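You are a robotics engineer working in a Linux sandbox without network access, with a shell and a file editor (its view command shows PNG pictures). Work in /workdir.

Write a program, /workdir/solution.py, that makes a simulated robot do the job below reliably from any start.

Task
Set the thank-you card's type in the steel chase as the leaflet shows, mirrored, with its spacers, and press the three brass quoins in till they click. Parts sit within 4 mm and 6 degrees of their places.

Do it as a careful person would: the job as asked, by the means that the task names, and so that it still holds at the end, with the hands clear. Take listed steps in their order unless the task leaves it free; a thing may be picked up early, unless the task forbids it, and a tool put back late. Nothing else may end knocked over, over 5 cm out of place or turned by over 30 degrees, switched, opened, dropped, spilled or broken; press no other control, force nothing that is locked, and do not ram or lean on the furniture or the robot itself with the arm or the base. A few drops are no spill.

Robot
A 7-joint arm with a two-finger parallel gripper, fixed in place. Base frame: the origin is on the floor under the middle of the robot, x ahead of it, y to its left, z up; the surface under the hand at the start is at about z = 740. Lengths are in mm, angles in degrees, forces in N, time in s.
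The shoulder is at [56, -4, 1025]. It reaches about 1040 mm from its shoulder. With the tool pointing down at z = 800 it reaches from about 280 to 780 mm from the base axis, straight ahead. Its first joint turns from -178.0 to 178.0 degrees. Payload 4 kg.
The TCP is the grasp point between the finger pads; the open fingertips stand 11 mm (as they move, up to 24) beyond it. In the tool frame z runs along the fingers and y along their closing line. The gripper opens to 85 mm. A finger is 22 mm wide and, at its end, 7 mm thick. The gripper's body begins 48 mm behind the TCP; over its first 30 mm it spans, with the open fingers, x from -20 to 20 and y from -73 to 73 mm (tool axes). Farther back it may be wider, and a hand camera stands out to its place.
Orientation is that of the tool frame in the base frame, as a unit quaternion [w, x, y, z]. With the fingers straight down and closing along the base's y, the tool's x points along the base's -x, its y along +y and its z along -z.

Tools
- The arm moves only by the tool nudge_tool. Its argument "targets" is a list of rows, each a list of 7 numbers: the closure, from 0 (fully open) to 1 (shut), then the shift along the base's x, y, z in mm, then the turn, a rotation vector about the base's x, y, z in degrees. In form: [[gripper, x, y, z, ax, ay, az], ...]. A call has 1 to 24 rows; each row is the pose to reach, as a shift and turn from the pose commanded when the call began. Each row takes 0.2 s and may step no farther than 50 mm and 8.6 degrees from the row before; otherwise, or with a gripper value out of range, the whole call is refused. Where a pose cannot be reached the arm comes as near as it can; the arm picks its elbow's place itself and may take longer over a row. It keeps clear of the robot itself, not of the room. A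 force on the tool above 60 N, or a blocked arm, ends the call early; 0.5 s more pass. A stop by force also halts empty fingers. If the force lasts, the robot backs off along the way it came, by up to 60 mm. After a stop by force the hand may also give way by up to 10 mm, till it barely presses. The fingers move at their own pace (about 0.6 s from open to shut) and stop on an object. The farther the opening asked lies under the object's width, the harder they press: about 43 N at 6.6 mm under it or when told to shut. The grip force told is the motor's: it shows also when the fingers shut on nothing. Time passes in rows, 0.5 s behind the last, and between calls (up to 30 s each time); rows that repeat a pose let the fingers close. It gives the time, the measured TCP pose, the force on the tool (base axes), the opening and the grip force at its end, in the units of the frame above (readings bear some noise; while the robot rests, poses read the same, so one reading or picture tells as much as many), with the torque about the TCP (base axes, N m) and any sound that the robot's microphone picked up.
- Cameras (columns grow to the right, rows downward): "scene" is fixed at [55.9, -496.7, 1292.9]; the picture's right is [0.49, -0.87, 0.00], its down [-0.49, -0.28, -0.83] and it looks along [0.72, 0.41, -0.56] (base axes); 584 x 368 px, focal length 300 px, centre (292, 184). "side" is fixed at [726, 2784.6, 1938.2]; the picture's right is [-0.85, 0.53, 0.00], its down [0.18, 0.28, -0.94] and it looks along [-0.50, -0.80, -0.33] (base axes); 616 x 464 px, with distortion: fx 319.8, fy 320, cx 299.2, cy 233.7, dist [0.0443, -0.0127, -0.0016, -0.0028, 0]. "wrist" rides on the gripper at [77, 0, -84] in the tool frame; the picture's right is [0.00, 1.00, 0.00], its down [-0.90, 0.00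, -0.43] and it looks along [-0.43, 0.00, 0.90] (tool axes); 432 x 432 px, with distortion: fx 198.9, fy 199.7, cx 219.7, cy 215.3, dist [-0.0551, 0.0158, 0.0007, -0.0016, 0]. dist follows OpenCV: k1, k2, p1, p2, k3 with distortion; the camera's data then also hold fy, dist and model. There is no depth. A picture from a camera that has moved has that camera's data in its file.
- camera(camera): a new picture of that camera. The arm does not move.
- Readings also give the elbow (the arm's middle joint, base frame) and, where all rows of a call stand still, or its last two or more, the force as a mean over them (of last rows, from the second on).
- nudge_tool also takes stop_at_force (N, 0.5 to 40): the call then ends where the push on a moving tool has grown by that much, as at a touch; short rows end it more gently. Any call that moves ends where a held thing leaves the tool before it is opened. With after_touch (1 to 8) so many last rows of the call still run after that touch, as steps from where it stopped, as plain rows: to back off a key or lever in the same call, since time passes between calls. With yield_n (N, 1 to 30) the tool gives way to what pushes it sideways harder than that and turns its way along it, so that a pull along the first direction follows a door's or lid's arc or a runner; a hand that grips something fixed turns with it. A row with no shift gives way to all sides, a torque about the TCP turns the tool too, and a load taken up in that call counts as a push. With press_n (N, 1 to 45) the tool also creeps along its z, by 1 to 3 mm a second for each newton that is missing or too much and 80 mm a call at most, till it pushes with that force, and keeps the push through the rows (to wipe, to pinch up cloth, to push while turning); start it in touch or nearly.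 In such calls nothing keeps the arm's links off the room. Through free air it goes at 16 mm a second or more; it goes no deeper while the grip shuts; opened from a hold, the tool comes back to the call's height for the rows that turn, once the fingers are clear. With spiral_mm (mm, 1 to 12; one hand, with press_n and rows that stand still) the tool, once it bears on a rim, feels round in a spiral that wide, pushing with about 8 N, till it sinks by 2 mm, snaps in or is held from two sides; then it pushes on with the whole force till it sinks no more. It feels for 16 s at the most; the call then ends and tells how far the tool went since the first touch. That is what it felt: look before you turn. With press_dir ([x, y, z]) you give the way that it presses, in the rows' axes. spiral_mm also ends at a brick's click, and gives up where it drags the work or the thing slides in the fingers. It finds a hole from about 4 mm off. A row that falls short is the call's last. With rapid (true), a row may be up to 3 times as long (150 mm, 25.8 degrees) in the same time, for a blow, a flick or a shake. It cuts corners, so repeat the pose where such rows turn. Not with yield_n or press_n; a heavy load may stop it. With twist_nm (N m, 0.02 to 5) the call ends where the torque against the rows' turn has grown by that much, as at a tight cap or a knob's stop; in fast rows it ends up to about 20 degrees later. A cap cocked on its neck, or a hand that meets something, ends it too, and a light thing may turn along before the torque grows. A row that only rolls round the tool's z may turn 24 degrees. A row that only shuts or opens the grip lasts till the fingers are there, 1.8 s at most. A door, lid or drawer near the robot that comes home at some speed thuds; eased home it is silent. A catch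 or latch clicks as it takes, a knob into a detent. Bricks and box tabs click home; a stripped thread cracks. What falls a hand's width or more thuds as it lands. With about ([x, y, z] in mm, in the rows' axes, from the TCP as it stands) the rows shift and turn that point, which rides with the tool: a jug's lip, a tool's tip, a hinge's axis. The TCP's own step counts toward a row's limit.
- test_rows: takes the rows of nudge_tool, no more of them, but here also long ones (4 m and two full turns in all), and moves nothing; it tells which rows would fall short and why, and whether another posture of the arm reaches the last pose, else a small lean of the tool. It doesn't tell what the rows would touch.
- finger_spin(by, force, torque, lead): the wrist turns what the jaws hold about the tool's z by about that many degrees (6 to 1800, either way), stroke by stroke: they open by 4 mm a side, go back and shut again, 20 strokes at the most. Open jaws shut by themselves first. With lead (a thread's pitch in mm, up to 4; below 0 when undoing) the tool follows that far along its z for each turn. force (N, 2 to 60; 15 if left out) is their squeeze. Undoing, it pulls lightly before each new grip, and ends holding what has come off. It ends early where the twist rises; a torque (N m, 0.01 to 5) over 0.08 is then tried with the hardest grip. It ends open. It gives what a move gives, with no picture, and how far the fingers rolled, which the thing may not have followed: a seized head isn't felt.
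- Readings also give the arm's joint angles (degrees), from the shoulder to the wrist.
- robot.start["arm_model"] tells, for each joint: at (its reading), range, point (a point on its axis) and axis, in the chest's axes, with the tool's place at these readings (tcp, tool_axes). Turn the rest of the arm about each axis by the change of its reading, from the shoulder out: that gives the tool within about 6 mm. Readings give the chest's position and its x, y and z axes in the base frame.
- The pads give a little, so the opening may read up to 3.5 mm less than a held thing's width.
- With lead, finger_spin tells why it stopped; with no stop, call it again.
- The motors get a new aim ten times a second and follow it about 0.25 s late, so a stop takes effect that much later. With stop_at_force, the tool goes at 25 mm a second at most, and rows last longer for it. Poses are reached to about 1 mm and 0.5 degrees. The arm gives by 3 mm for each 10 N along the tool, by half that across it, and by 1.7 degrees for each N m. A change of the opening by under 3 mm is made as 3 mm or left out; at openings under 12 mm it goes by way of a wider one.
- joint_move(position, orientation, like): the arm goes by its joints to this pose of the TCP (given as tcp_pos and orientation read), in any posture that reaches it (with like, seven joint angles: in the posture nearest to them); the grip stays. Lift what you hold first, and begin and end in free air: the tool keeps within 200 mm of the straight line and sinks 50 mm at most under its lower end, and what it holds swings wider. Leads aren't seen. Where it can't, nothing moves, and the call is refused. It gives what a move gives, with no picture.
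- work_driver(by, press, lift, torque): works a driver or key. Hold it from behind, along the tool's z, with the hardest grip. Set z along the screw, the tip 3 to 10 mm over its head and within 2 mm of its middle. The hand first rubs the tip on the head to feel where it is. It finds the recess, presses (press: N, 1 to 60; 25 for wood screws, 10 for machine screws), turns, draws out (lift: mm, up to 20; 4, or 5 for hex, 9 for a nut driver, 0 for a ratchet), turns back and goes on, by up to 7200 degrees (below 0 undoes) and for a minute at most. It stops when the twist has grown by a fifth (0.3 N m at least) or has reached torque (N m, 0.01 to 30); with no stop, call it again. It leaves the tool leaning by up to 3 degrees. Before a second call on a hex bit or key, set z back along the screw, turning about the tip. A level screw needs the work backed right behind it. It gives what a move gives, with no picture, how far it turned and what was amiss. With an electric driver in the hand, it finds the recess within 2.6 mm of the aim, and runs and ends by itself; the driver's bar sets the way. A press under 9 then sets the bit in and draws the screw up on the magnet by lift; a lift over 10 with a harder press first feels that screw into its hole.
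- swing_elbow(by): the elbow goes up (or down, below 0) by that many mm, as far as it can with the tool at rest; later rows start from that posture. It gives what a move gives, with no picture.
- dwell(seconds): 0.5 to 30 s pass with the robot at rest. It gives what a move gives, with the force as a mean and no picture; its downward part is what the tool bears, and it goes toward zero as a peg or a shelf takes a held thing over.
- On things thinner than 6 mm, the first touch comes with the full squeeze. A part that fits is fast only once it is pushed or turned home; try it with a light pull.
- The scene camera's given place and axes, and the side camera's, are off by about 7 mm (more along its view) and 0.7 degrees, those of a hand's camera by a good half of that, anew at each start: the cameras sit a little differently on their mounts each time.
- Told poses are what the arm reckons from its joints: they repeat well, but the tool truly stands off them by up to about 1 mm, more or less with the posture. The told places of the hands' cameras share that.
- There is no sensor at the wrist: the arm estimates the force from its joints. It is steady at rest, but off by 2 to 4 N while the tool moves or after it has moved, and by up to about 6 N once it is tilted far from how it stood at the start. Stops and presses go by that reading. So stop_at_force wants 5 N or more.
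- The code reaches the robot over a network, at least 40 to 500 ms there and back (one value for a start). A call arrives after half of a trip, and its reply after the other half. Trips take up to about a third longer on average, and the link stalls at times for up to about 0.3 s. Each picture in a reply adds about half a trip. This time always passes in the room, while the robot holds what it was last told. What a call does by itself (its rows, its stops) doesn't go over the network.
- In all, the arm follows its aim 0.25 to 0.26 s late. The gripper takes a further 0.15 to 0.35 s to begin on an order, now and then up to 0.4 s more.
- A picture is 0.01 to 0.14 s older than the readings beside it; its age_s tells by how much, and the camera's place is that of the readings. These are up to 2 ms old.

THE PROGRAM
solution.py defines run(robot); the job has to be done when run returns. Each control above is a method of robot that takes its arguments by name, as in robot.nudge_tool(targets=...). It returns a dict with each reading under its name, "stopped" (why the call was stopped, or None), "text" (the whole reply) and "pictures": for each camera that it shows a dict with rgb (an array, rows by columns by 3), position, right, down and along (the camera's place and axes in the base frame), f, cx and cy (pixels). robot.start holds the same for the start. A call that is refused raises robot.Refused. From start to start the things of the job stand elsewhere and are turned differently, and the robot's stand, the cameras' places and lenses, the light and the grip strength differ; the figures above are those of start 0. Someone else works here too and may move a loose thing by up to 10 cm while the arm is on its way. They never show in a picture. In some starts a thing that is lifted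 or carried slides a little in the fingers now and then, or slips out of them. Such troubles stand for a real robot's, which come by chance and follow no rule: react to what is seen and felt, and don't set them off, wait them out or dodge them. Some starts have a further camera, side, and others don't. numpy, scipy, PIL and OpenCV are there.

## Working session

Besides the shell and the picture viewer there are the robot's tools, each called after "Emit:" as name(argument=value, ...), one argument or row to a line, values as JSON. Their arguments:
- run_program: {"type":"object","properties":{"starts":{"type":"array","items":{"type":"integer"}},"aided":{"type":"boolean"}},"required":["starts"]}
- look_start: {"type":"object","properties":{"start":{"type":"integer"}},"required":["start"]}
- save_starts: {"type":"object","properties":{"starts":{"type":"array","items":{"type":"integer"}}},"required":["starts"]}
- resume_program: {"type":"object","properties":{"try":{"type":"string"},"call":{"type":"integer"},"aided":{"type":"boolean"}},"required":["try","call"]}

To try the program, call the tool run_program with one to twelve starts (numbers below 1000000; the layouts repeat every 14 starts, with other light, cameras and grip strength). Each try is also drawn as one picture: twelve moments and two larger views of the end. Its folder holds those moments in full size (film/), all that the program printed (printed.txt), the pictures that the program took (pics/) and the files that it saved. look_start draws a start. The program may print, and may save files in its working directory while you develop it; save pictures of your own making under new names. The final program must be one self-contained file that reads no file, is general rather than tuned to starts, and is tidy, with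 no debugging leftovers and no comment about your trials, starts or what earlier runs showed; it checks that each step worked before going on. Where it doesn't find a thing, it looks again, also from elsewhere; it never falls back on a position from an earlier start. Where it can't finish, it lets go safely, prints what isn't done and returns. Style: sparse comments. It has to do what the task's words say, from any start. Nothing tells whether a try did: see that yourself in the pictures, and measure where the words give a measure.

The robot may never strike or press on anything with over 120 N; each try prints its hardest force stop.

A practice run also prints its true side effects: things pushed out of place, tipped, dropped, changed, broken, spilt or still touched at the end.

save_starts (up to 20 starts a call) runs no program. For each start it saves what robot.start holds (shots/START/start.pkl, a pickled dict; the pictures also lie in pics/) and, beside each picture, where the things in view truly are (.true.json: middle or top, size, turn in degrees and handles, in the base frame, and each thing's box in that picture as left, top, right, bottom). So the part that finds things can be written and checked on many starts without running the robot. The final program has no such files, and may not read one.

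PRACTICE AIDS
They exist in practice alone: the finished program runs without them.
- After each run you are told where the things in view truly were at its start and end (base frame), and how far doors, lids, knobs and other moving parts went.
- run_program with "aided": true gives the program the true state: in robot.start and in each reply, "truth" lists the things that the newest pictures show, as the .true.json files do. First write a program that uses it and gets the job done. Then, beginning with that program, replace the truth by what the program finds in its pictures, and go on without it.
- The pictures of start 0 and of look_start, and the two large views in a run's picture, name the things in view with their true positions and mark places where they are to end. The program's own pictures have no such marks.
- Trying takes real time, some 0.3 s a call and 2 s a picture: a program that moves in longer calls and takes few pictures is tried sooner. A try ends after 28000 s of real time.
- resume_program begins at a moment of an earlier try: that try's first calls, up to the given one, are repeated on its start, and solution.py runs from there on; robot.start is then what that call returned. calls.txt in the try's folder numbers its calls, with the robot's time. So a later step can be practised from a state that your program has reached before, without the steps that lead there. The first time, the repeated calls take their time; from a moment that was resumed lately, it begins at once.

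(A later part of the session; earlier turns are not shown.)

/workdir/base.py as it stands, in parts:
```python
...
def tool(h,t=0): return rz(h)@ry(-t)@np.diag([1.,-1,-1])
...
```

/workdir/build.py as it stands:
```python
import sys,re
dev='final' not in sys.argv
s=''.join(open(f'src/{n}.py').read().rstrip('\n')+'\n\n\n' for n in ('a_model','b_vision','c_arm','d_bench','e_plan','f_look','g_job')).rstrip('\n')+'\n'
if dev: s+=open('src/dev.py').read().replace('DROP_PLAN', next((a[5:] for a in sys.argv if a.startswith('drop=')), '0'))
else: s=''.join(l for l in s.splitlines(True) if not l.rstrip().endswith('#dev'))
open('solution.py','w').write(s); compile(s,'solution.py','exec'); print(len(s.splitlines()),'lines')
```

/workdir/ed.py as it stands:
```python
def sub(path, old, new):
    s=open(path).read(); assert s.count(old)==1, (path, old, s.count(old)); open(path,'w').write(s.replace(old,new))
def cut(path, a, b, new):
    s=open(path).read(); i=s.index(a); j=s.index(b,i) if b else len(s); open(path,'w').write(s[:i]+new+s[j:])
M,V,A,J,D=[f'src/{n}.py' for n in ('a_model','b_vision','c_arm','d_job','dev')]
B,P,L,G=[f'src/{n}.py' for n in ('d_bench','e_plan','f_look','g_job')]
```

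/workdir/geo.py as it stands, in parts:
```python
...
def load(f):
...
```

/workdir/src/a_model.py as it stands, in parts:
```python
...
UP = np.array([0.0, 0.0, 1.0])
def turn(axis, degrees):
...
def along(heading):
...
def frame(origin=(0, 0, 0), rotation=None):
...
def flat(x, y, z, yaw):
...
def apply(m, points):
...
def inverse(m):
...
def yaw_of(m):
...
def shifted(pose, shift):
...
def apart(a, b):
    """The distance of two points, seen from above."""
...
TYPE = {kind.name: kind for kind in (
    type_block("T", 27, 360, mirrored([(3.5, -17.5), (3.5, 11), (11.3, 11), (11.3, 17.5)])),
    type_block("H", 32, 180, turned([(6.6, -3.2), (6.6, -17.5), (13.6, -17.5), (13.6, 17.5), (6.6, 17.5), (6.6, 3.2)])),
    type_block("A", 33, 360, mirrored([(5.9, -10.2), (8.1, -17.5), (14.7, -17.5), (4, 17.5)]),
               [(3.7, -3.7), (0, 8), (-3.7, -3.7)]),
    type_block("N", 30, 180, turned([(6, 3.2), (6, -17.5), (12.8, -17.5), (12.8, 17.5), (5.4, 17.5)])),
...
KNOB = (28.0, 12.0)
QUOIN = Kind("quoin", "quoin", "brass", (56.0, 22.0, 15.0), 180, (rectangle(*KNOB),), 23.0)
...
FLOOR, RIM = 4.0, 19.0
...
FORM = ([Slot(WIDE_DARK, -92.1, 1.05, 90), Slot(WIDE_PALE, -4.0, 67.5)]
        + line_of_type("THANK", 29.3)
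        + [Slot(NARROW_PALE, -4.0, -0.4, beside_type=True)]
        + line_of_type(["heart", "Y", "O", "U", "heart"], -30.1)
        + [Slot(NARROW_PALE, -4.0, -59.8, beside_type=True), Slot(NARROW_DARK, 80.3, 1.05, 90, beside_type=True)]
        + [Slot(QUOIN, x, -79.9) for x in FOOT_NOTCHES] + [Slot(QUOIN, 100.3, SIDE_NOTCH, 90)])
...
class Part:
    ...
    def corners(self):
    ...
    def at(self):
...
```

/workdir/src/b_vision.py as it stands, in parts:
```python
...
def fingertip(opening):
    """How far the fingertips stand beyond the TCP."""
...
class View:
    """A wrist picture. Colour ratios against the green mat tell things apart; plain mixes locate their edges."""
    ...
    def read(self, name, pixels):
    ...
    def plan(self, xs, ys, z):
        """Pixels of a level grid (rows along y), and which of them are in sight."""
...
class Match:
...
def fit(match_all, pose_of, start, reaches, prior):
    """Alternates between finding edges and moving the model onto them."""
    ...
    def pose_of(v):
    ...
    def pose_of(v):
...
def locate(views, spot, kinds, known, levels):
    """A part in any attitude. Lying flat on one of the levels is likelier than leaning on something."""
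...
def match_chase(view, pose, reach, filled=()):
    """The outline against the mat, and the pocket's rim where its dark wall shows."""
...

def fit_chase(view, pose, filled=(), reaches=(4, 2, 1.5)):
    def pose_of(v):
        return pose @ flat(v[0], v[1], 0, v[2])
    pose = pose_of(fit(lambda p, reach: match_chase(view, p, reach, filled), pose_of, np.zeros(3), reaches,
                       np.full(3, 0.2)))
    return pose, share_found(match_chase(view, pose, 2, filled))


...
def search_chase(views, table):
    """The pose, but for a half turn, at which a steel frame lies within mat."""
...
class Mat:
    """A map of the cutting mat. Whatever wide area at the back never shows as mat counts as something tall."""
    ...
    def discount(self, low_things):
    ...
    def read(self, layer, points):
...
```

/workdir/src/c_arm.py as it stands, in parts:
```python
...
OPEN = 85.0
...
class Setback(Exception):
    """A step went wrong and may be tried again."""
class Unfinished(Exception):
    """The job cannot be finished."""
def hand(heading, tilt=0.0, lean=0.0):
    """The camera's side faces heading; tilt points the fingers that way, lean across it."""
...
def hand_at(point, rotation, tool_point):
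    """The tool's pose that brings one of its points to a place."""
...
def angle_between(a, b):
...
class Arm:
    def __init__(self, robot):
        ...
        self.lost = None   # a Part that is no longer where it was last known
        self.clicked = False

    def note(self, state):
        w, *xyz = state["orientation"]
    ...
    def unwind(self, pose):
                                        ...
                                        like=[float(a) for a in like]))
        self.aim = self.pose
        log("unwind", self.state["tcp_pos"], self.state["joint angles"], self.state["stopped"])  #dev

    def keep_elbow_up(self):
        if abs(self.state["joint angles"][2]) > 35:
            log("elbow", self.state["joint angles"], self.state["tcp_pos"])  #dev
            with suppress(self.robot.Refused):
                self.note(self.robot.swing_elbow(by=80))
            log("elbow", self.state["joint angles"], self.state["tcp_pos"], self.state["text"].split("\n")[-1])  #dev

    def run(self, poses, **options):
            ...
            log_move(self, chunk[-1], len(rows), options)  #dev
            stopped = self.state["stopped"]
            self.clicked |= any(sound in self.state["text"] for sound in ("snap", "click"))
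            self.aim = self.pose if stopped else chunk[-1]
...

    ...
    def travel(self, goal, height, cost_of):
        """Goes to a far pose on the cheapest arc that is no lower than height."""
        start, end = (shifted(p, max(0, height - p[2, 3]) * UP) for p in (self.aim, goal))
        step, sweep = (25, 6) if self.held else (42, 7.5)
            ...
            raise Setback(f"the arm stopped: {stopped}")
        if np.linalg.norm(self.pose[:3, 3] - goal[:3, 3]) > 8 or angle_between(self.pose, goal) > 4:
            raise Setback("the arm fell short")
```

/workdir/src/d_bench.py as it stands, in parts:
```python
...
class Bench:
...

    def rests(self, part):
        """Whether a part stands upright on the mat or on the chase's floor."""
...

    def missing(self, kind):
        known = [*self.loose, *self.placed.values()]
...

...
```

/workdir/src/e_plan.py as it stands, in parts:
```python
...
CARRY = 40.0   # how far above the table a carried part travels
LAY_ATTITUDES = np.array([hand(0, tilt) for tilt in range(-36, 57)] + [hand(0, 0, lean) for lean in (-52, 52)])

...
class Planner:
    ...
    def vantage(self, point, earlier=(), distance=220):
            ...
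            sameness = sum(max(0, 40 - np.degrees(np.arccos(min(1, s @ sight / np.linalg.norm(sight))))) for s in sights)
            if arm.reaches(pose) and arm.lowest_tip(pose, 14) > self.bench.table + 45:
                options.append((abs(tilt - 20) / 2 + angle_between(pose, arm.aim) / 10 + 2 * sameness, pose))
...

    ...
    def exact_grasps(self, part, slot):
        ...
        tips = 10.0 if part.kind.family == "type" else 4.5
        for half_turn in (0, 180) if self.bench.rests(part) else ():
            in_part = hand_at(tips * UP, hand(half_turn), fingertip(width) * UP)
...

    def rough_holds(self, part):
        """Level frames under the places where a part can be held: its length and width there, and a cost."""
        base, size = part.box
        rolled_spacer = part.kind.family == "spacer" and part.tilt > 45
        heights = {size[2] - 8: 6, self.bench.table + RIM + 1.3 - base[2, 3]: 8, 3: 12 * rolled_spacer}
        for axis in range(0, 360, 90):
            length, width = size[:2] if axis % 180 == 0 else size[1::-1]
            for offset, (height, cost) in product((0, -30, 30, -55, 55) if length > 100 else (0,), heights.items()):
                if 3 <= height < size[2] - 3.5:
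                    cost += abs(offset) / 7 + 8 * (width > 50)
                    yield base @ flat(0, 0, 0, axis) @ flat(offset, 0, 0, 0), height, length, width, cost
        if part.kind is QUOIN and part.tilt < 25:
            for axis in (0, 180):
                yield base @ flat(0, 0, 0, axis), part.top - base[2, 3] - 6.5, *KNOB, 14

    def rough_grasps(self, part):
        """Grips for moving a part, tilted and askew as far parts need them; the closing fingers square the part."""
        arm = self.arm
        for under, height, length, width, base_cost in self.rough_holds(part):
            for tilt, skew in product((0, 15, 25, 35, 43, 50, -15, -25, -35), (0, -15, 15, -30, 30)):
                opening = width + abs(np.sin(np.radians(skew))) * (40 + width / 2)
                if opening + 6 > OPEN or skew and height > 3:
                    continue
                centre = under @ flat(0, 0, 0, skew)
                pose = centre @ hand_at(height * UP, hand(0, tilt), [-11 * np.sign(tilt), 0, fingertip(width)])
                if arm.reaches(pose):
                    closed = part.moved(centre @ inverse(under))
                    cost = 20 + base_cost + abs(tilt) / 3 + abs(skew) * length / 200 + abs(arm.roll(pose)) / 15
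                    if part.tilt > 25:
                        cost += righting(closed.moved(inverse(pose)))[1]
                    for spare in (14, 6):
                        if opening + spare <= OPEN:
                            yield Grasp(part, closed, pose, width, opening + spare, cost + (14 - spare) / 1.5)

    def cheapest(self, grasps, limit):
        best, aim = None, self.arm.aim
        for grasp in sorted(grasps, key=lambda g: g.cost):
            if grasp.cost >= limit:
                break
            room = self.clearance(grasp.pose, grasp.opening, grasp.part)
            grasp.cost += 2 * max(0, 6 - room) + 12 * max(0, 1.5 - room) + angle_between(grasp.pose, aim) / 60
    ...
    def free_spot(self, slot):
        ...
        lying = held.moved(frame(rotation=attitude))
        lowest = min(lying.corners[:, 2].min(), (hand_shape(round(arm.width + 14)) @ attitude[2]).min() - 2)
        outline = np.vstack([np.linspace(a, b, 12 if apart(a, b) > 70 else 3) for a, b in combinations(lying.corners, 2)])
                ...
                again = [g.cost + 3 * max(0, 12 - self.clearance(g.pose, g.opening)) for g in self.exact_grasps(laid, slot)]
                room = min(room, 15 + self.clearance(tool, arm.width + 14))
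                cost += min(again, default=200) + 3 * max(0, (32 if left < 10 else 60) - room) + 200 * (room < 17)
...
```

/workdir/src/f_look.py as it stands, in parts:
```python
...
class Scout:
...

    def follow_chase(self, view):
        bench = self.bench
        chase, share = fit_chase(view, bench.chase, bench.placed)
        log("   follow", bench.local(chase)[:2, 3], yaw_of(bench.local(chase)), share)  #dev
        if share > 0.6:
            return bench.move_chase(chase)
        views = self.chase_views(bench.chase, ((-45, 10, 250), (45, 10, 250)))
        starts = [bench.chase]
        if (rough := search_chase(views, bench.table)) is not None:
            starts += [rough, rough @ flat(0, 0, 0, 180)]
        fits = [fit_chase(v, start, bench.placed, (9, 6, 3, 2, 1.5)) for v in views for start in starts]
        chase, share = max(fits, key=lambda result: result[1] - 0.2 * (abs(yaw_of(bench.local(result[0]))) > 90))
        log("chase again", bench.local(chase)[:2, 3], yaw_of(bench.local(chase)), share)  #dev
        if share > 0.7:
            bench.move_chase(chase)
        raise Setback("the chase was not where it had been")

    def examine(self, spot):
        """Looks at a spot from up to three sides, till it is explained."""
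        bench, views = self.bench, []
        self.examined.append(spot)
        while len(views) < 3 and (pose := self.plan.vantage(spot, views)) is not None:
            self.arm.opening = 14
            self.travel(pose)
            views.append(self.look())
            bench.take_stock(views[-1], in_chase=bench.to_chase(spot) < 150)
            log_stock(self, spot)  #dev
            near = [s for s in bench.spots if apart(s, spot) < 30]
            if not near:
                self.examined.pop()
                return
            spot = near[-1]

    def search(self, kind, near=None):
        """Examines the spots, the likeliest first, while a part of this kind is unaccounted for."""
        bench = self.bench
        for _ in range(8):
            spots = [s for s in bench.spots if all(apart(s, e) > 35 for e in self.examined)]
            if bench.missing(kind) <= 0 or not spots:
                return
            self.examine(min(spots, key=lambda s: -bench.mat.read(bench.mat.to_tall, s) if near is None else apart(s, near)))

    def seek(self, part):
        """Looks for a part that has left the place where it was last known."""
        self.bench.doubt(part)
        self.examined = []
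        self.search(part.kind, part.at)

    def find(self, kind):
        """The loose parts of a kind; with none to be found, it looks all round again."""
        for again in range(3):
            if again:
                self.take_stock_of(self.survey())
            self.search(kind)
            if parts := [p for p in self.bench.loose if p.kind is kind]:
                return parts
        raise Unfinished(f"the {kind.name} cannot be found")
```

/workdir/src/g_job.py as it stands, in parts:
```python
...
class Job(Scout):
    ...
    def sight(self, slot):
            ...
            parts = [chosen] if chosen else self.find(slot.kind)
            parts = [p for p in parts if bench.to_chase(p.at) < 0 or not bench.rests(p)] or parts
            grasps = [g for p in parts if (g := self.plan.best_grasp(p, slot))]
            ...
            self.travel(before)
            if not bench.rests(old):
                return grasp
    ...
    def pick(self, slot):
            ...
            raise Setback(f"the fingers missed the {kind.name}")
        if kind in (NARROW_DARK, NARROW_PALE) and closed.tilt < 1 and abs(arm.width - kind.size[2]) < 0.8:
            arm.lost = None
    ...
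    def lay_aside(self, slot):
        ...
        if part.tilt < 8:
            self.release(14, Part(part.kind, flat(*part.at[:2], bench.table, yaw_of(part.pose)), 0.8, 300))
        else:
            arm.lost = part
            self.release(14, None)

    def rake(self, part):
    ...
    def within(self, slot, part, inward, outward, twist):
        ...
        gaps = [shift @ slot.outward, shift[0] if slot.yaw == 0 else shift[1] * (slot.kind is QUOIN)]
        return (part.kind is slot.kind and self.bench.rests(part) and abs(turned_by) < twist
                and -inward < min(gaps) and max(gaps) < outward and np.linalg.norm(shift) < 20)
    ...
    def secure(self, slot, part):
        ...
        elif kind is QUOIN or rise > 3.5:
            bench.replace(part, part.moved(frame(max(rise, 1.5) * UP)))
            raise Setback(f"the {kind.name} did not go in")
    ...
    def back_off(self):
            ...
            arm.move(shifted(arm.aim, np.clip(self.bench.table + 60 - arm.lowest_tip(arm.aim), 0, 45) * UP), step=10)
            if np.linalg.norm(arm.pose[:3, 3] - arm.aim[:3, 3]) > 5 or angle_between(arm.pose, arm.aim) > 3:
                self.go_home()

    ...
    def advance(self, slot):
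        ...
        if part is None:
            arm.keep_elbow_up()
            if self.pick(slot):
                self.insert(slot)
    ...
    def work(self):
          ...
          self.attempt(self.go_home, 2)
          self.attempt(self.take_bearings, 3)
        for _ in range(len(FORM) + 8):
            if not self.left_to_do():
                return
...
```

View /tmp/m.png

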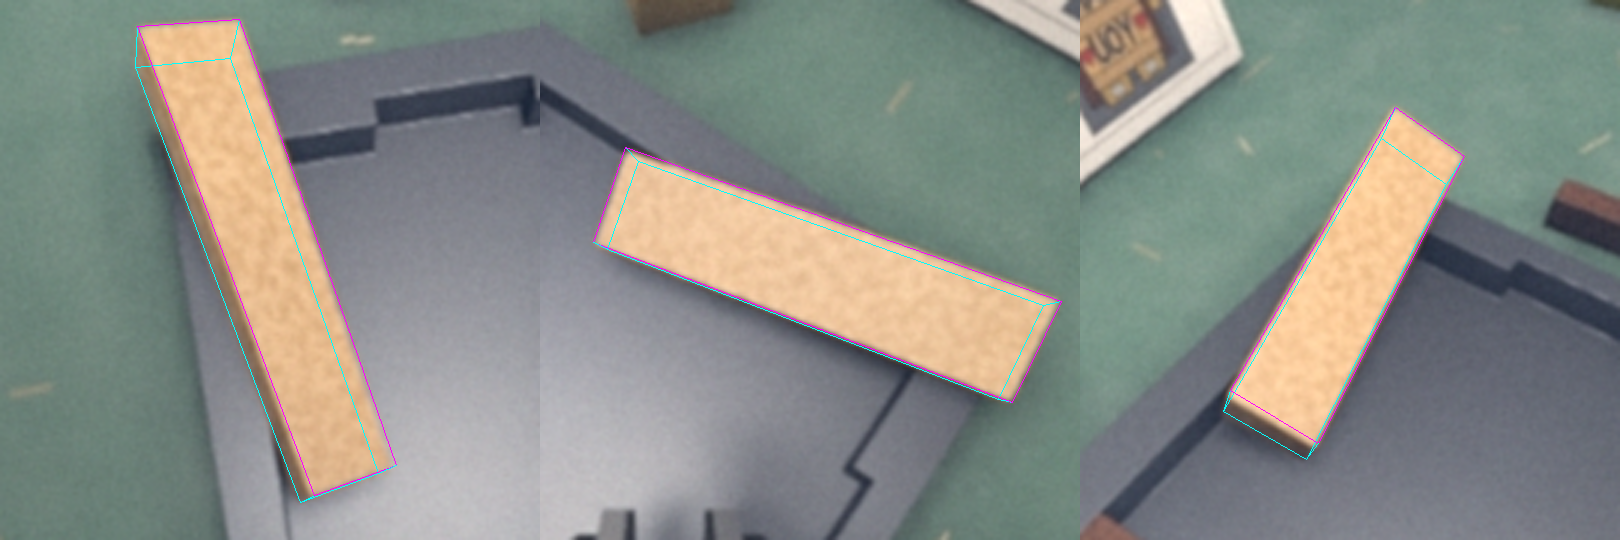

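```bash
cd /workdir && cat > /tmp/e11.py <<'EOF'
from ed import *
cut(B, "    def rests(self, part):", "    def missing(", '''    def levels(self, point):
        """The heights on which a part may lie near a point."""
        return self.table + np.array([0, FLOOR, RIM, FLOOR + 23] if self.to_chase(point) < 20 else [0])

''')
sub(P, "if self.bench.rests(part) else ():", "if not part.askew else ():")
sub(G, "or not bench.rests(p)] or parts", "or p.askew] or parts")
sub(G, "if not bench.rests(old):", "if old.askew:")
sub(G, "and self.bench.rests(part) and", "and not part.askew and")
sub(G, "bench.replace(part, part.moved(frame(max(rise, 1.5) * UP)))", "bench.replace(part, Part(kind, shifted(part.pose, rise * UP), askew=True))")
sub(G, "closed.tilt < 1 and abs(arm.width - kind.size[2]) < 0.8:", "grasp.width > 16 and abs(arm.width - kind.size[2]) < 0.8:")
sub(P, "for lean in (-52, 52)", "for lean in (-57, 57)")
cut(P, "    def rough_holds(self, part):", "    def cheapest(", '''    def rough_holds(self, part):
        """Places for the fingertips on a part in any attitude, with the part as the closing fingers square it."""
        size = np.array(part.kind.size)
        for across, axis in enumerate(part.pose[:3, :3].T):
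            if abs(axis[2]) > 0.72 or size[across] > 70:
                continue
            heading = np.degrees(np.arctan2(axis[1], axis[0])) + 90
            swing = turn("z", heading) @ turn("x", np.degrees(np.arcsin(axis[2]))) @ turn("z", -heading)
            squared = part.moved(frame(part.at, swing) @ frame(-part.at))
            lengthwise, upward = sorted({0, 1, 2} - {across}, key=lambda k: abs(squared.pose[2, k]))
            half = min(size[k] / 2 / max(0.01, abs(squared.pose[2, k])) for k in (lengthwise, upward))
            span = np.ptp(part.corners @ along(heading - 90))
            for offset in (0, -30, 30, -55, 55) if size[lengthwise] > 100 else (0,):
                x, y, z = squared.at + offset * squared.pose[:3, lengthwise]
                # A part that is to be rolled over sideways has to stand out well beyond the fingertips.
                heights = ((z - half + 3, 12 * (across == 2)), (z + half - 8, 6), (self.bench.table + RIM + 1.3, 8))
                for (tips, cost), half_turn in product(heights, (0, 180)):
                    if z - half + 2.9 < tips < z + half - 3.5:
                        cost += abs(offset) / 7 + 8 * (size[across] > 50) + 30 * abs(axis[2])
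                        yield flat(x, y, tips, heading + half_turn), squared, size[across], span, cost
        if part.kind is QUOIN and part.tilt < 25:
            for half_turn in (0, 180):
                yield flat(*apply(part.pose, 16.5 * UP), yaw_of(part.pose) + half_turn), part, KNOB[1], KNOB[1], 14

    def rough_grasps(self, part):
        """Grips for moving a part, tilted and askew as far parts need them."""
        arm = self.arm
        for place, squared, width, span, base_cost in self.rough_holds(part):
            skews = (0,) if part.askew or place[2, 3] > part.pose[2, 3] + 4 else (0, -15, 15, -30, 30)
            for tilt, skew in product((0, 15, 25, 35, 43, 50, -15, -25, -35), skews):
                centre = place @ flat(0, 0, 0, skew)
                pose = centre @ hand_at(0 * UP, hand(0, tilt), [-11 * np.sign(tilt), 0, fingertip(width)])
                if arm.reaches(pose):
                    closed = squared.moved(centre @ inverse(place))
                    cost = 20 + base_cost + abs(tilt) / 3 + abs(skew) * max(part.kind.size) / 200 + abs(arm.roll(pose)) / 15
                    if part.askew:
                        cost += righting(closed.moved(inverse(pose)))[1]
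                    for spare in (14, 6):
                        opening = span + spare + abs(np.sin(np.radians(skew))) * (40 + width / 2)
                        if opening <= OPEN:
                            yield Grasp(part, closed, pose, width, opening, cost + (14 - spare) / (1 if part.askew else 1.5))

''')
sub(P, '''            if arm.reaches(pose) and arm.lowest_tip(pose, 14) > self.bench.table + 45:''', '''            if abs(roll) < 145 - tilt and arm.reaches(pose) and arm.lowest_tip(pose, 14) > self.bench.table + 45:''')
sub(P, '''        lowest = min(lying.corners[:, 2].min(), (hand_shape(round(arm.width + 14)) @ attitude[2]).min() - 2)''',
       '''        lowest = min(lying.corners[:, 2].min(), (hand_shape(round(arm.width + 6)) @ attitude[2]).min() - 1.5)''')
sub(P, "room = min(room, 15 + self.clearance(tool, arm.width + 14))", "room = min(room, 15 + self.clearance(tool, arm.width + 6))")
sub(G, '''            self.release(14, Part(part.kind, flat(*part.at[:2], bench.table, yaw_of(part.pose)), 0.8, 300))
        else:
            arm.lost = part
            self.release(14, None)
''', '''            self.release(6, Part(part.kind, flat(*part.at[:2], bench.table, yaw_of(part.pose)), 0.8, 300))
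        else:
            arm.lost = part
            self.release(6, None)
''')
# arm
sub(A, '''            stopped = self.state["stopped"]
''', '''            self.strained |= "out of reach" in self.state["text"]
            stopped = self.state["stopped"] or self.strained and "it fell short"
''')
sub(A, '''        self.clicked = False

''', '''        self.clicked = self.strained = False

''')
sub(A, '''        self.aim = self.pose
        log("unwind"''', '''        self.aim, self.strained = self.pose, False
        log("unwind"''')
sub(A, '''        if np.linalg.norm(self.pose[:3, 3] - goal[:3, 3]) > 8 or angle_between(self.pose, goal) > 4:
            raise Setback("the arm fell short")
''', '''        if np.linalg.norm(self.pose[:3, 3] - goal[:3, 3]) > 8 or angle_between(self.pose, goal) > 4:
            self.strained = True
            raise Setback("the arm fell short")
''')
sub(A, '''        if abs(self.state["joint angles"][2]) > 35:
            log("elbow", self.state["joint angles"], self.state["tcp_pos"])  #dev
''', '''        if abs(self.state["joint angles"][2]) > (60 if self.held else 40):
            log("   . elbow", self.state["joint angles"], self.state["tcp_pos"])  #dev
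''')
sub(A, '''swing_elbow(by=80))
            log("elbow", self.state["joint angles"], self.state["tcp_pos"], self.state["text"].split("\\n")[-1])  #dev''', '''swing_elbow(by=200))
            log("   . elbow", self.state["joint angles"], self.state["tcp_pos"])  #dev''')
sub(A, '''        start, end = (shifted(p, max(0, height''', '''        self.keep_elbow_up()
        start, end = (shifted(p, max(0, height''')
sub(G, "            arm.keep_elbow_up()\n", "")
sub(G, '''            if np.linalg.norm(arm.pose[:3, 3] - arm.aim[:3, 3]) > 5 or angle_between(arm.pose, arm.aim) > 3:
''', '''            if arm.strained:
''')
# looking
sub(V, '''    pose = pose_of(fit(lambda p, reach: match_chase(view, p, reach, filled), pose_of, np.zeros(3), reaches,
                       np.full(3, 0.2)))''', '''    pose = pose_of(fit(lambda p, reach: match_chase(view, p, reach, filled), pose_of, np.zeros(3), reaches,
                       np.full(3, trust)))''')
sub(V, "def fit_chase(view, pose, filled=(), reaches=(4, 2, 1.5)):", "def fit_chase(view, pose, filled, reaches=(4, 2, 1.5), trust=6.0):")
cut(L, "    def follow_chase(self, view):", "    def search(self", '''    def follow_chase(self, view):
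        """Corrects the chase's pose. Where a view does not bear it out, it is sought from higher up."""
        bench, was = self.bench, self.arm.aim
        chase, share = fit_chase(view, bench.chase, bench.placed)
        log("   follow", bench.local(chase)[:2, 3], yaw_of(bench.local(chase)), share)  #dev
        if share > 0.6:
            return bench.move_chase(chase)
        views = self.chase_views(bench.chase, ((-30, 10, 230), (30, 10, 230)))
        starts = [bench.chase]
        if (rough := search_chase(views, bench.table)) is not None:
            starts += [rough, rough @ flat(0, 0, 0, 180)]
        fits = [fit_chase(v, start, bench.placed, (9, 6, 3, 2, 1.5), 0.2) for v in views for start in starts]
        chase, share = max(fits, key=lambda result: result[1] - 0.2 * (abs(yaw_of(bench.local(result[0]))) > 90))
        log("chase again", bench.local(chase)[:2, 3], yaw_of(bench.local(chase)), share)  #dev
        if share < 0.7:
            raise Setback("the chase is not in sight")
        moved = apart(chase[:3, 3], bench.chase[:3, 3]) > 3 or angle_between(chase, bench.chase) > 2
        bench.move_chase(chase)
        if moved:
            raise Setback("the chase has moved")
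        self.travel(was)

    def examine(self, spot):
        """Looks at a spot from up to three sides, till it is explained."""
        bench, views = self.bench, []
        self.examined.append(spot)
        while len(views) < 3 and (pose := self.plan.vantage(spot, views)) is not None:
            self.arm.opening = 14
            self.travel(pose)
            views.append(self.look())
            bench.take_stock(views[-1], in_chase=bench.to_chase(spot) < 150)
            log_stock(self, spot)  #dev
            near = [s for s in bench.spots if apart(s, spot) < 30]
            if not near:
                self.examined.pop()
                return
            spot = near[-1]
        self.examined.append(spot)
        kinds = [kind for kind in dict.fromkeys(slot.kind for slot in FORM) if bench.missing(kind) > 0]
        part = kinds and locate(views, spot, kinds, [*bench.loose, *bench.placed.values()], bench.levels)
        if part and -4 < part.corners[:, 2].min() - bench.table < 32:
            log("located", part.kind.name, part.at, part.pose[:3, 2], "low", part.corners[:, 2].min() - bench.table)  #dev
            bench.replace(None, part)
            bench.tidy_spots()

''')
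cut(L, "    def search(self", "    def seek(", '''    def search(self, kind, near=None):
        """Examines the spots, the likeliest first, while a part of this kind is unaccounted for."""
        bench = self.bench

        def unlikeliness(spot):
            to_tall = bench.mat.read(bench.mat.to_tall, spot)
            return 100 - min(to_tall, 100) if near is None else apart(spot, near) + 150 * (to_tall < 5)

        for _ in range(5):
            spots = [s for s in bench.spots if unlikeliness(s) < 260 and all(apart(s, e) > 35 for e in self.examined)]
            if bench.missing(kind) <= 0 or not spots:
                return
            self.examine(min(spots, key=unlikeliness))

''')
sub(L, '''        for again in range(3):
            if again:
                self.take_stock_of(self.survey())
            self.search(kind)
            if parts := [p for p in self.bench.loose if p.kind is kind]:
                return parts
        raise Unfinished(f"the {kind.name} cannot be found")
''', '''        while True:
            self.search(kind)
            if parts := [p for p in self.bench.loose if p.kind is kind]:
                return parts
            if self.surveys > 3:
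                raise Unfinished(f"the {kind.name} cannot be found")
            self.take_stock_of(self.survey())
''')
sub(G, '''          self.attempt(self.take_bearings, 3)
''', '''          self.attempt(self.take_bearings, 3)
          topple(self)  #dev
''')
open(D,'a').write('''_TOPPLE = TOPPLE_PLAN
def topple(job):
    global righting
    real = righting
    for name, ups in _TOPPLE:
        slot = next(s for s in FORM if s.kind.name == name)
        for up in ups:
            def fake(held, up=up):
                u = LAY_ATTITUDES[:, 2] @ (held.pose[:3, :3] @ np.array(up, float))
                return LAY_ATTITUDES[np.argmax(u)], np.degrees(np.arccos(min(1.0, u.max())))
            log("##### TOPPLE", name, up)
            try:
                part = min(job.find(slot.kind), key=lambda p: (not p.askew, job.arm.polar(p.at)[0])); part.askew = True
                righting = fake
                job.pick(slot); job.lay_aside(slot)
            except Setback as s:
                log("topple setback", s); job.back_off()
            righting = real
            if job.arm.lost:
                lost, job.arm.lost = job.arm.lost, None
                job.seek(lost)
''')
sub('build.py', "'0'))", "'0')).replace('TOPPLE_PLAN', next((a[7:] for a in sys.argv if a.startswith('topple=')), '[]'))")
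EOF
PYTHONPATH=. python3 /tmp/e11.py && python3 build.py && python3 tp.py | cut -c1-150 | head -22; cat > /tmp/t2.py <<'EOF'
import sys; sys.path.insert(0,'/workdir')
from tm import *
S.log=lambda *a: None
j=mkjob(S.flat(445.92,35.05,740.44,-40.49),[2.73,4.05,-2.21,-0.13,-0.4,-0.54],740.44)
fs=sorted(glob.glob('runs/016_start14/pics/*wrist.png'))[:12]
j.bench.mat=S.Mat([S.View(geo.load(f),14,j.mount) for f in fs],740.44); j.bench.mat.discount([S.Part(S.CHASE,j.bench.chase)])
for kind,R in ((S.TYPE['K'],S.turn('x',90)),(S.TYPE['K'],S.turn('y',90)),(S.TYPE['K'],S.turn('x',180)),(S.QUOIN,S.turn('x',90)),(S.WIDE_PALE,S.turn('x',21)),(S.NARROW_PALE,S.turn('x',90)),(S.WIDE_DARK,S.turn('y',7))):
  for yaw in (20,110):
    p=S.Part(kind,S.frame([500,-350,0],S.turn('z',yaw)@R)); p=S.Part(kind,S.shifted(p.pose,(740.44-p.corners[:,2].min())*S.UP),askew=True)
    slot=next(s for s in S.FORM if s.kind is kind); j.arm.aim=j.arm.pose=S.frame([450,0,900],S.hand(0))
    g=j.plan.best_grasp(p,slot); held=g.closed.moved(S.inverse(g.pose)); att,left=S.righting(held)
    j.arm.pose=j.arm.aim=g.pose; j.arm.held=held; j.arm.state['width']=g.width; tool=j.plan.free_spot(slot); j.arm.held=None
    print(kind.name, round(p.tilt), 'cost',round(g.cost),'w',g.width,round(g.opening),'tilt',round(np.degrees(np.arccos(-g.pose[2,2]))),'roll',round(j.arm.roll(g.pose)),'tips',round(j.arm.lowest_tip(g.pose,g.width)-740.44,1),'sq',np.round(g.closed.pose[:3,:3].T@g.pose[:3,1],2),'left',round(left),'lay',np.round(att[2],2),np.round(tool[:3,3]), round(held.moved(tool).corners[:,2].min()-740.44,1))
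EOF
python3 /tmp/t2.py
```

```text
1944 lines
24.888917922973633 18 9
narrow dark spacer [ 591. -192.  748.] (True, 3, 17.0, 31.0) 0.00s 
heart [471. 317. 751.] (True, 7, 42.0, 56.0) 0.00s 
N [620. 374. 751.] (True, 3, 42.0, 56.0) 0.00s 
T [560. 488. 751.] (True, 5, 42.0, 56.0) 0.00s 
heart [732. 279. 751.] (False, 27, np.float64(29.0), np.float64(43.00000000000006)) 0.01s lay [656. 146. 769.] 0.3s tilt 0.0 z 740.4
U [785. 378. 751.] (False, 30, np.float64(42.0), np.float64(56.000000000000114)) 0.01s lay [541. 376. 768.] 0.7s tilt 0.0 z 740.4
Y [659. -96. 751.] (True, 8, 42.0, 56.0) 0.00s 
A [696.  74. 751.] (True, 4, 42.0, 56.0) 0.00s 
K [762.  79. 751.] (False, 29, np.float64(28.0), np.float64(42.0)) 0.02s lay [652. 148. 769.] 0.3s tilt 0.0 z 740.4
O [750. 171. 751.] (False, 25, np.float64(42.0), np.float64(56.0)) 0.01s lay [710. 162. 766.] 0.2s tilt 0.0 z 740.4
H [624. 245. 751.] (True, 2, 42.0, 56.0) 0.00s 
quoin [ 782. -365.  748.] (False, 39, np.float64(56.0), np.float64(70.00000000000006)) 0.01s lay [ 566. -127.  766.] 0.5s tilt 0.0 z 740.4
quoin [ 876. -251.  748.] (False, 35, np.float64(22.0), np.float64(36.00000000000006)) 0.01s lay [696. -25. 769.] 0.3s tilt 0.0 z 740.4
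quoin [ 694. -453.  748.] (False, 26, np.float64(22.0), np.float64(35.999999999999986)) 0.01s lay [ 517. -411.  769.] 0.2s tilt 0.0 z 740.4
wide pale spacer [ 547. -511.  748.] (True, 3, 34.0, 48.0) 0.00s 
narrow pale spacer [ 553. -357.  748.] (True, 3, 17.0, 31.0) 0.00s 
narrow pale spacer [ 608. -273.  748.] (True, 3, 17.0, 31.0) 0.00s 
wide dark spacer [ 749. -140.  748.] (False, 30, np.float64(25.0), np.float64(39.000000000000114)) 0.03s lay [719. -41. 767.] 0.2s tilt 0.0 z 740.4
0.016571760177612305 14 [[739.0, -112.0, 789.0], [669.0, -156.0, 811.0], [562.0, -220.0, 811.0], [464.0, -294.0, 811.0], [400.0, -400.0, 811.0]]
K 90 cost 41 w 28.0 42 tilt 25 roll -31 tips 3.0 sq [-1. -0.  0.] left 9 lay [ 0.83  0.   -0.56] [ 515. -350.  764.] 8.1
K 90 cost 36 w 28.0 42 tilt 35 roll 57 tips 3.0 sq [-1. -0.  0.] left 0 lay [ 0.82  0.   -0.57] [ 511. -361.  764.] 8.2
K 90 cost 36 w 42.0 56 tilt 35 roll 57 tips 3.0 sq [ 0. -1.  0.] left 0 lay [ 0.82  0.   -0.57] [ 504. -356.  763.] 8.0
K 90 cost 43 w 42.0 56 tilt 35 roll 148 tips 3.0 sq [-0. -1. -0.] left 0 lay [ 0.82  0.   -0.57] [ 488. -351.  763.] 8.0
K 180 cost 125 w 42.0 56 tilt 35 roll 58 tips 3.0 sq [-0.  1.  0.] left 89 lay [ 0.83  0.   -0.56] [ 503. -366.  763.] 4.9
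K 180 cost 125 w 28.0 42 tilt 35 roll 58 tips 3.0 sq [-1.  0.  0.] left 89 lay [ 0.83  0.   -0.56] [ 502. -366.  766.] 0.0
quoin 90 cost 49 w 56.0 70 tilt 25 roll -31 tips 3.0 sq [-1. -0.  0.] left 9 lay [ 0.83  0.   -0.56] [ 513. -343.  761.] 11.1
quoin 90 cost 44 w 56.0 70 tilt 35 roll 58 tips 3.0 sq [-1. -0.  0.] left 0 lay [ 0.82  0.   -0.57] [ 505. -365.  761.] 11.3
wide pale spacer 21 cost 35 w 34.0 51 tilt 0 roll 59 tips 8.6 sq [ 0. -1.  0.] left 0 lay [ 0.  0. -1.] [ 493. -339.  766.] 0.0
wide pale spacer 21 cost 34 w 34.0 51 tilt 0 roll -32 tips 8.6 sq [0. 1. 0.] left 0 lay [ 0.  0. -1.] [ 493. -339.  766.] 0.0
narrow pale spacer 90 cost 63 w 15.0 29 tilt 0 roll 59 tips 9.0 sq [-0. -0.  1.] left 33 lay [ 0.    0.84 -0.54] [ 494. -368.  771.] 6.0
narrow pale spacer 90 cost 62 w 15.0 29 tilt 0 roll -32 tips 9.0 sq [-0. -0. -1.] left 33 lay [ 0.    0.84 -0.54] [ 466. -296.  771.] 6.0
wide dark spacer 7 cost 24 w 25.0 39 tilt 0 roll 58 tips 13.0 sq [ 0. -1.  0.] left 0 lay [ 0.12  0.   -0.99] [ 491. -338.  767.] 0.0
wide dark spacer 7 cost 23 w 25.0 39 tilt 0 roll -32 tips 13.0 sq [0. 1. 0.] left 0 lay [-0.12  0.   -0.99] [ 494. -341.  767.] 0.0
```

```bash
cd /workdir && wc -l src/*.py solution.py && cat build.py && cat src/dev.py
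```

```text
   239 src/a_model.py
   589 src/b_vision.py
   190 src/c_arm.py
   116 src/d_bench.py
    81 src/dev.py
   169 src/e_plan.py
   167 src/f_look.py
   383 src/g_job.py
  1944 solution.py
  3878 total
import sys,re
dev='final' not in sys.argv
s=''.join(open(f'src/{n}.py').read().rstrip('\n')+'\n\n\n' for n in ('a_model','b_vision','c_arm','d_bench','e_plan','f_look','g_job')).rstrip('\n')+'\n'
if dev: s+=open('src/dev.py').read().replace('DROP_PLAN', next((a[5:] for a in sys.argv if a.startswith('drop=')), '0')).replace('TOPPLE_PLAN', next((a[7:] for a in sys.argv if a.startswith('topple=')), '[]'))
else: s=''.join(l for l in s.splitlines(True) if not l.rstrip().endswith('#dev'))
open('solution.py','w').write(s); compile(s,'solution.py','exec'); print(len(s.splitlines()),'lines')

import time as _time
_LOG = open("dev.txt", "w")
def _f(a):
    if isinstance(a, (np.ndarray, list, tuple)) and len(a) and not isinstance(a[0], str):
        return "[" + " ".join(_f(x) for x in a) + "]"
    if isinstance(a, (float, np.floating)):
        return f"{a:.2f}".rstrip("0").rstrip(".")
    return str(a)
def log(*a):
    print(*map(_f, a), file=_LOG, flush=True)
_CALLS = [0]
def log_move(arm, goal, n, options):
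    s = arm.state
    extra = [l for l in s["text"].split("\n") if not l.startswith(("chest", "joint", "elbow", "orient", "time", "tcp_pos", "wrist_force", "ft_torque", "width", "grip_force"))]
    log("   .", s["time"], n, options or "", np.round(goal[:3, 3], 1), "err", np.round(arm.pose[:3, 3] - goal[:3, 3], 1), angle_between(arm.pose, goal), "F", s["wrist_force"], "w", s["width"], s["grip_force"], "j", np.round(s["joint angles"]), " | ".join(extra))
def log_stock(job, near=None):
    b = job.bench
    ok = lambda p: near is None or apart(p, near) < 200
    log("stock" if near is None else f"examine {np.round(near[:2])}", len(b.loose), [f"{p.kind.name[:13]}({p.at[0]:.0f},{p.at[1]:.0f},{yaw_of(p.pose):.0f};{p.score:.2f})" for p in b.loose if ok(p.at)] or "", "spots", [np.round(s[:2]) for s in b.spots if ok(s)] or "")
def log_grasp(job, g):
    part = g.part
    log("grasp", part.kind.name, part.at[:2], yaw_of(part.pose), "tilt", part.tilt, "score", part.score, "exact", g.exact, "cost", g.cost, "tilt", np.degrees(np.arccos(min(1, -g.pose[2, 2]))), "roll", job.arm.roll(g.pose), "skew", wrap(yaw_of(g.closed.pose) - yaw_of(part.pose)), "w", g.width, "open", g.opening, "room", job.plan.clearance(g.pose, g.opening, part))
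def log_tool(job, seat):
    p = job.bench.local(job.arm.pose) @ job.arm.held.pose
    log("part at", p[:3, 3] - seat[:3, 3], Rotation.from_matrix(p[:3, :3] @ seat[:3, :3].T).as_rotvec(degrees=True), "F", job.arm.force @ job.bench.chase[:3, :3])
import pickle as _pickle, os as _os
_KNOWN = [*TYPE.values(), *SPACERS, QUOIN, CHASE, *FORM]
class _P(_pickle.Pickler):
    def persistent_id(self, o):
        if isinstance(o, (Kind, Slot)): return next((i for i, k in enumerate(_KNOWN) if k is o), None)
        return {Part: "Part", Mat: "Mat"}.get(o) if isinstance(o, type) else None
class _U(_pickle.Unpickler):
    def persistent_load(self, i): return globals()[i] if isinstance(i, str) else _KNOWN[i]
def checkpoint(job, name=None):
    name = name or f"ck{len(job.bench.placed)}"
    state = {k: v for k, v in job.__dict__.items() if k not in ("arm", "bench", "plan")}
    with open(f"{name}.pkl", "wb") as f: _P(f).dump((state, job.bench.__dict__, job.arm.opening))
    log("   . checkpoint", name, job.arm.state["time"])
def restore(job):
    if job.arm.state["time"] < 1: return False
    state, bench, job.arm.opening = _U(open(open("/workdir/resume.txt").read().strip(), "rb")).load()
    job.__dict__.update(state); job.bench.__dict__.update(bench)
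    return True
_DROPS = DROP_PLAN
_drop = dict(n=0, now=False, rng=np.random.default_rng(_os.getpid()))
def tamper(arm, rows, options):
    _drop["now"] = False
    if _DROPS and arm.held and len(rows) > 6 and not options and np.linalg.norm(rows[-1][1:3]) > 100 and _drop["rng"].random() < _DROPS:
        k = int(_drop["rng"].integers(2, len(rows) - 1)); _drop["now"] = True
        rows = [list(r) for r in rows]
        for r in rows[k:]: r[0] = max(0, 1 - (arm.width + 10) / OPEN)
        _drop["rows"] = min(len(rows), k + 5); rows = rows[:_drop["rows"]]
        log("DELIBERATE DROP", arm.held.kind.name, k)
    return rows
def tampered(arm, chunk, stopped):
    if _drop["now"]:
        arm.aim = arm.pose
        return "left the tool"
    return stopped
_TOPPLE = TOPPLE_PLAN
def topple(job):
    global righting
    real = righting
    for name, ups in _TOPPLE:
        slot = next(s for s in FORM if s.kind.name == name)
        for up in ups:
            def fake(held, up=up):
                u = LAY_ATTITUDES[:, 2] @ (held.pose[:3, :3] @ np.array(up, float))
                return LAY_ATTITUDES[np.argmax(u)], np.degrees(np.arccos(min(1.0, u.max())))
            log("##### TOPPLE", name, up)
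            try:
                part = min(job.find(slot.kind), key=lambda p: (not p.askew, job.arm.polar(p.at)[0])); part.askew = True
                righting = fake
                job.pick(slot); job.lay_aside(slot)
            except Setback as s:
                log("topple setback", s); job.back_off()
            righting = real
            if job.arm.lost:
                lost, job.arm.lost = job.arm.lost, None
                job.seek(lost)
```

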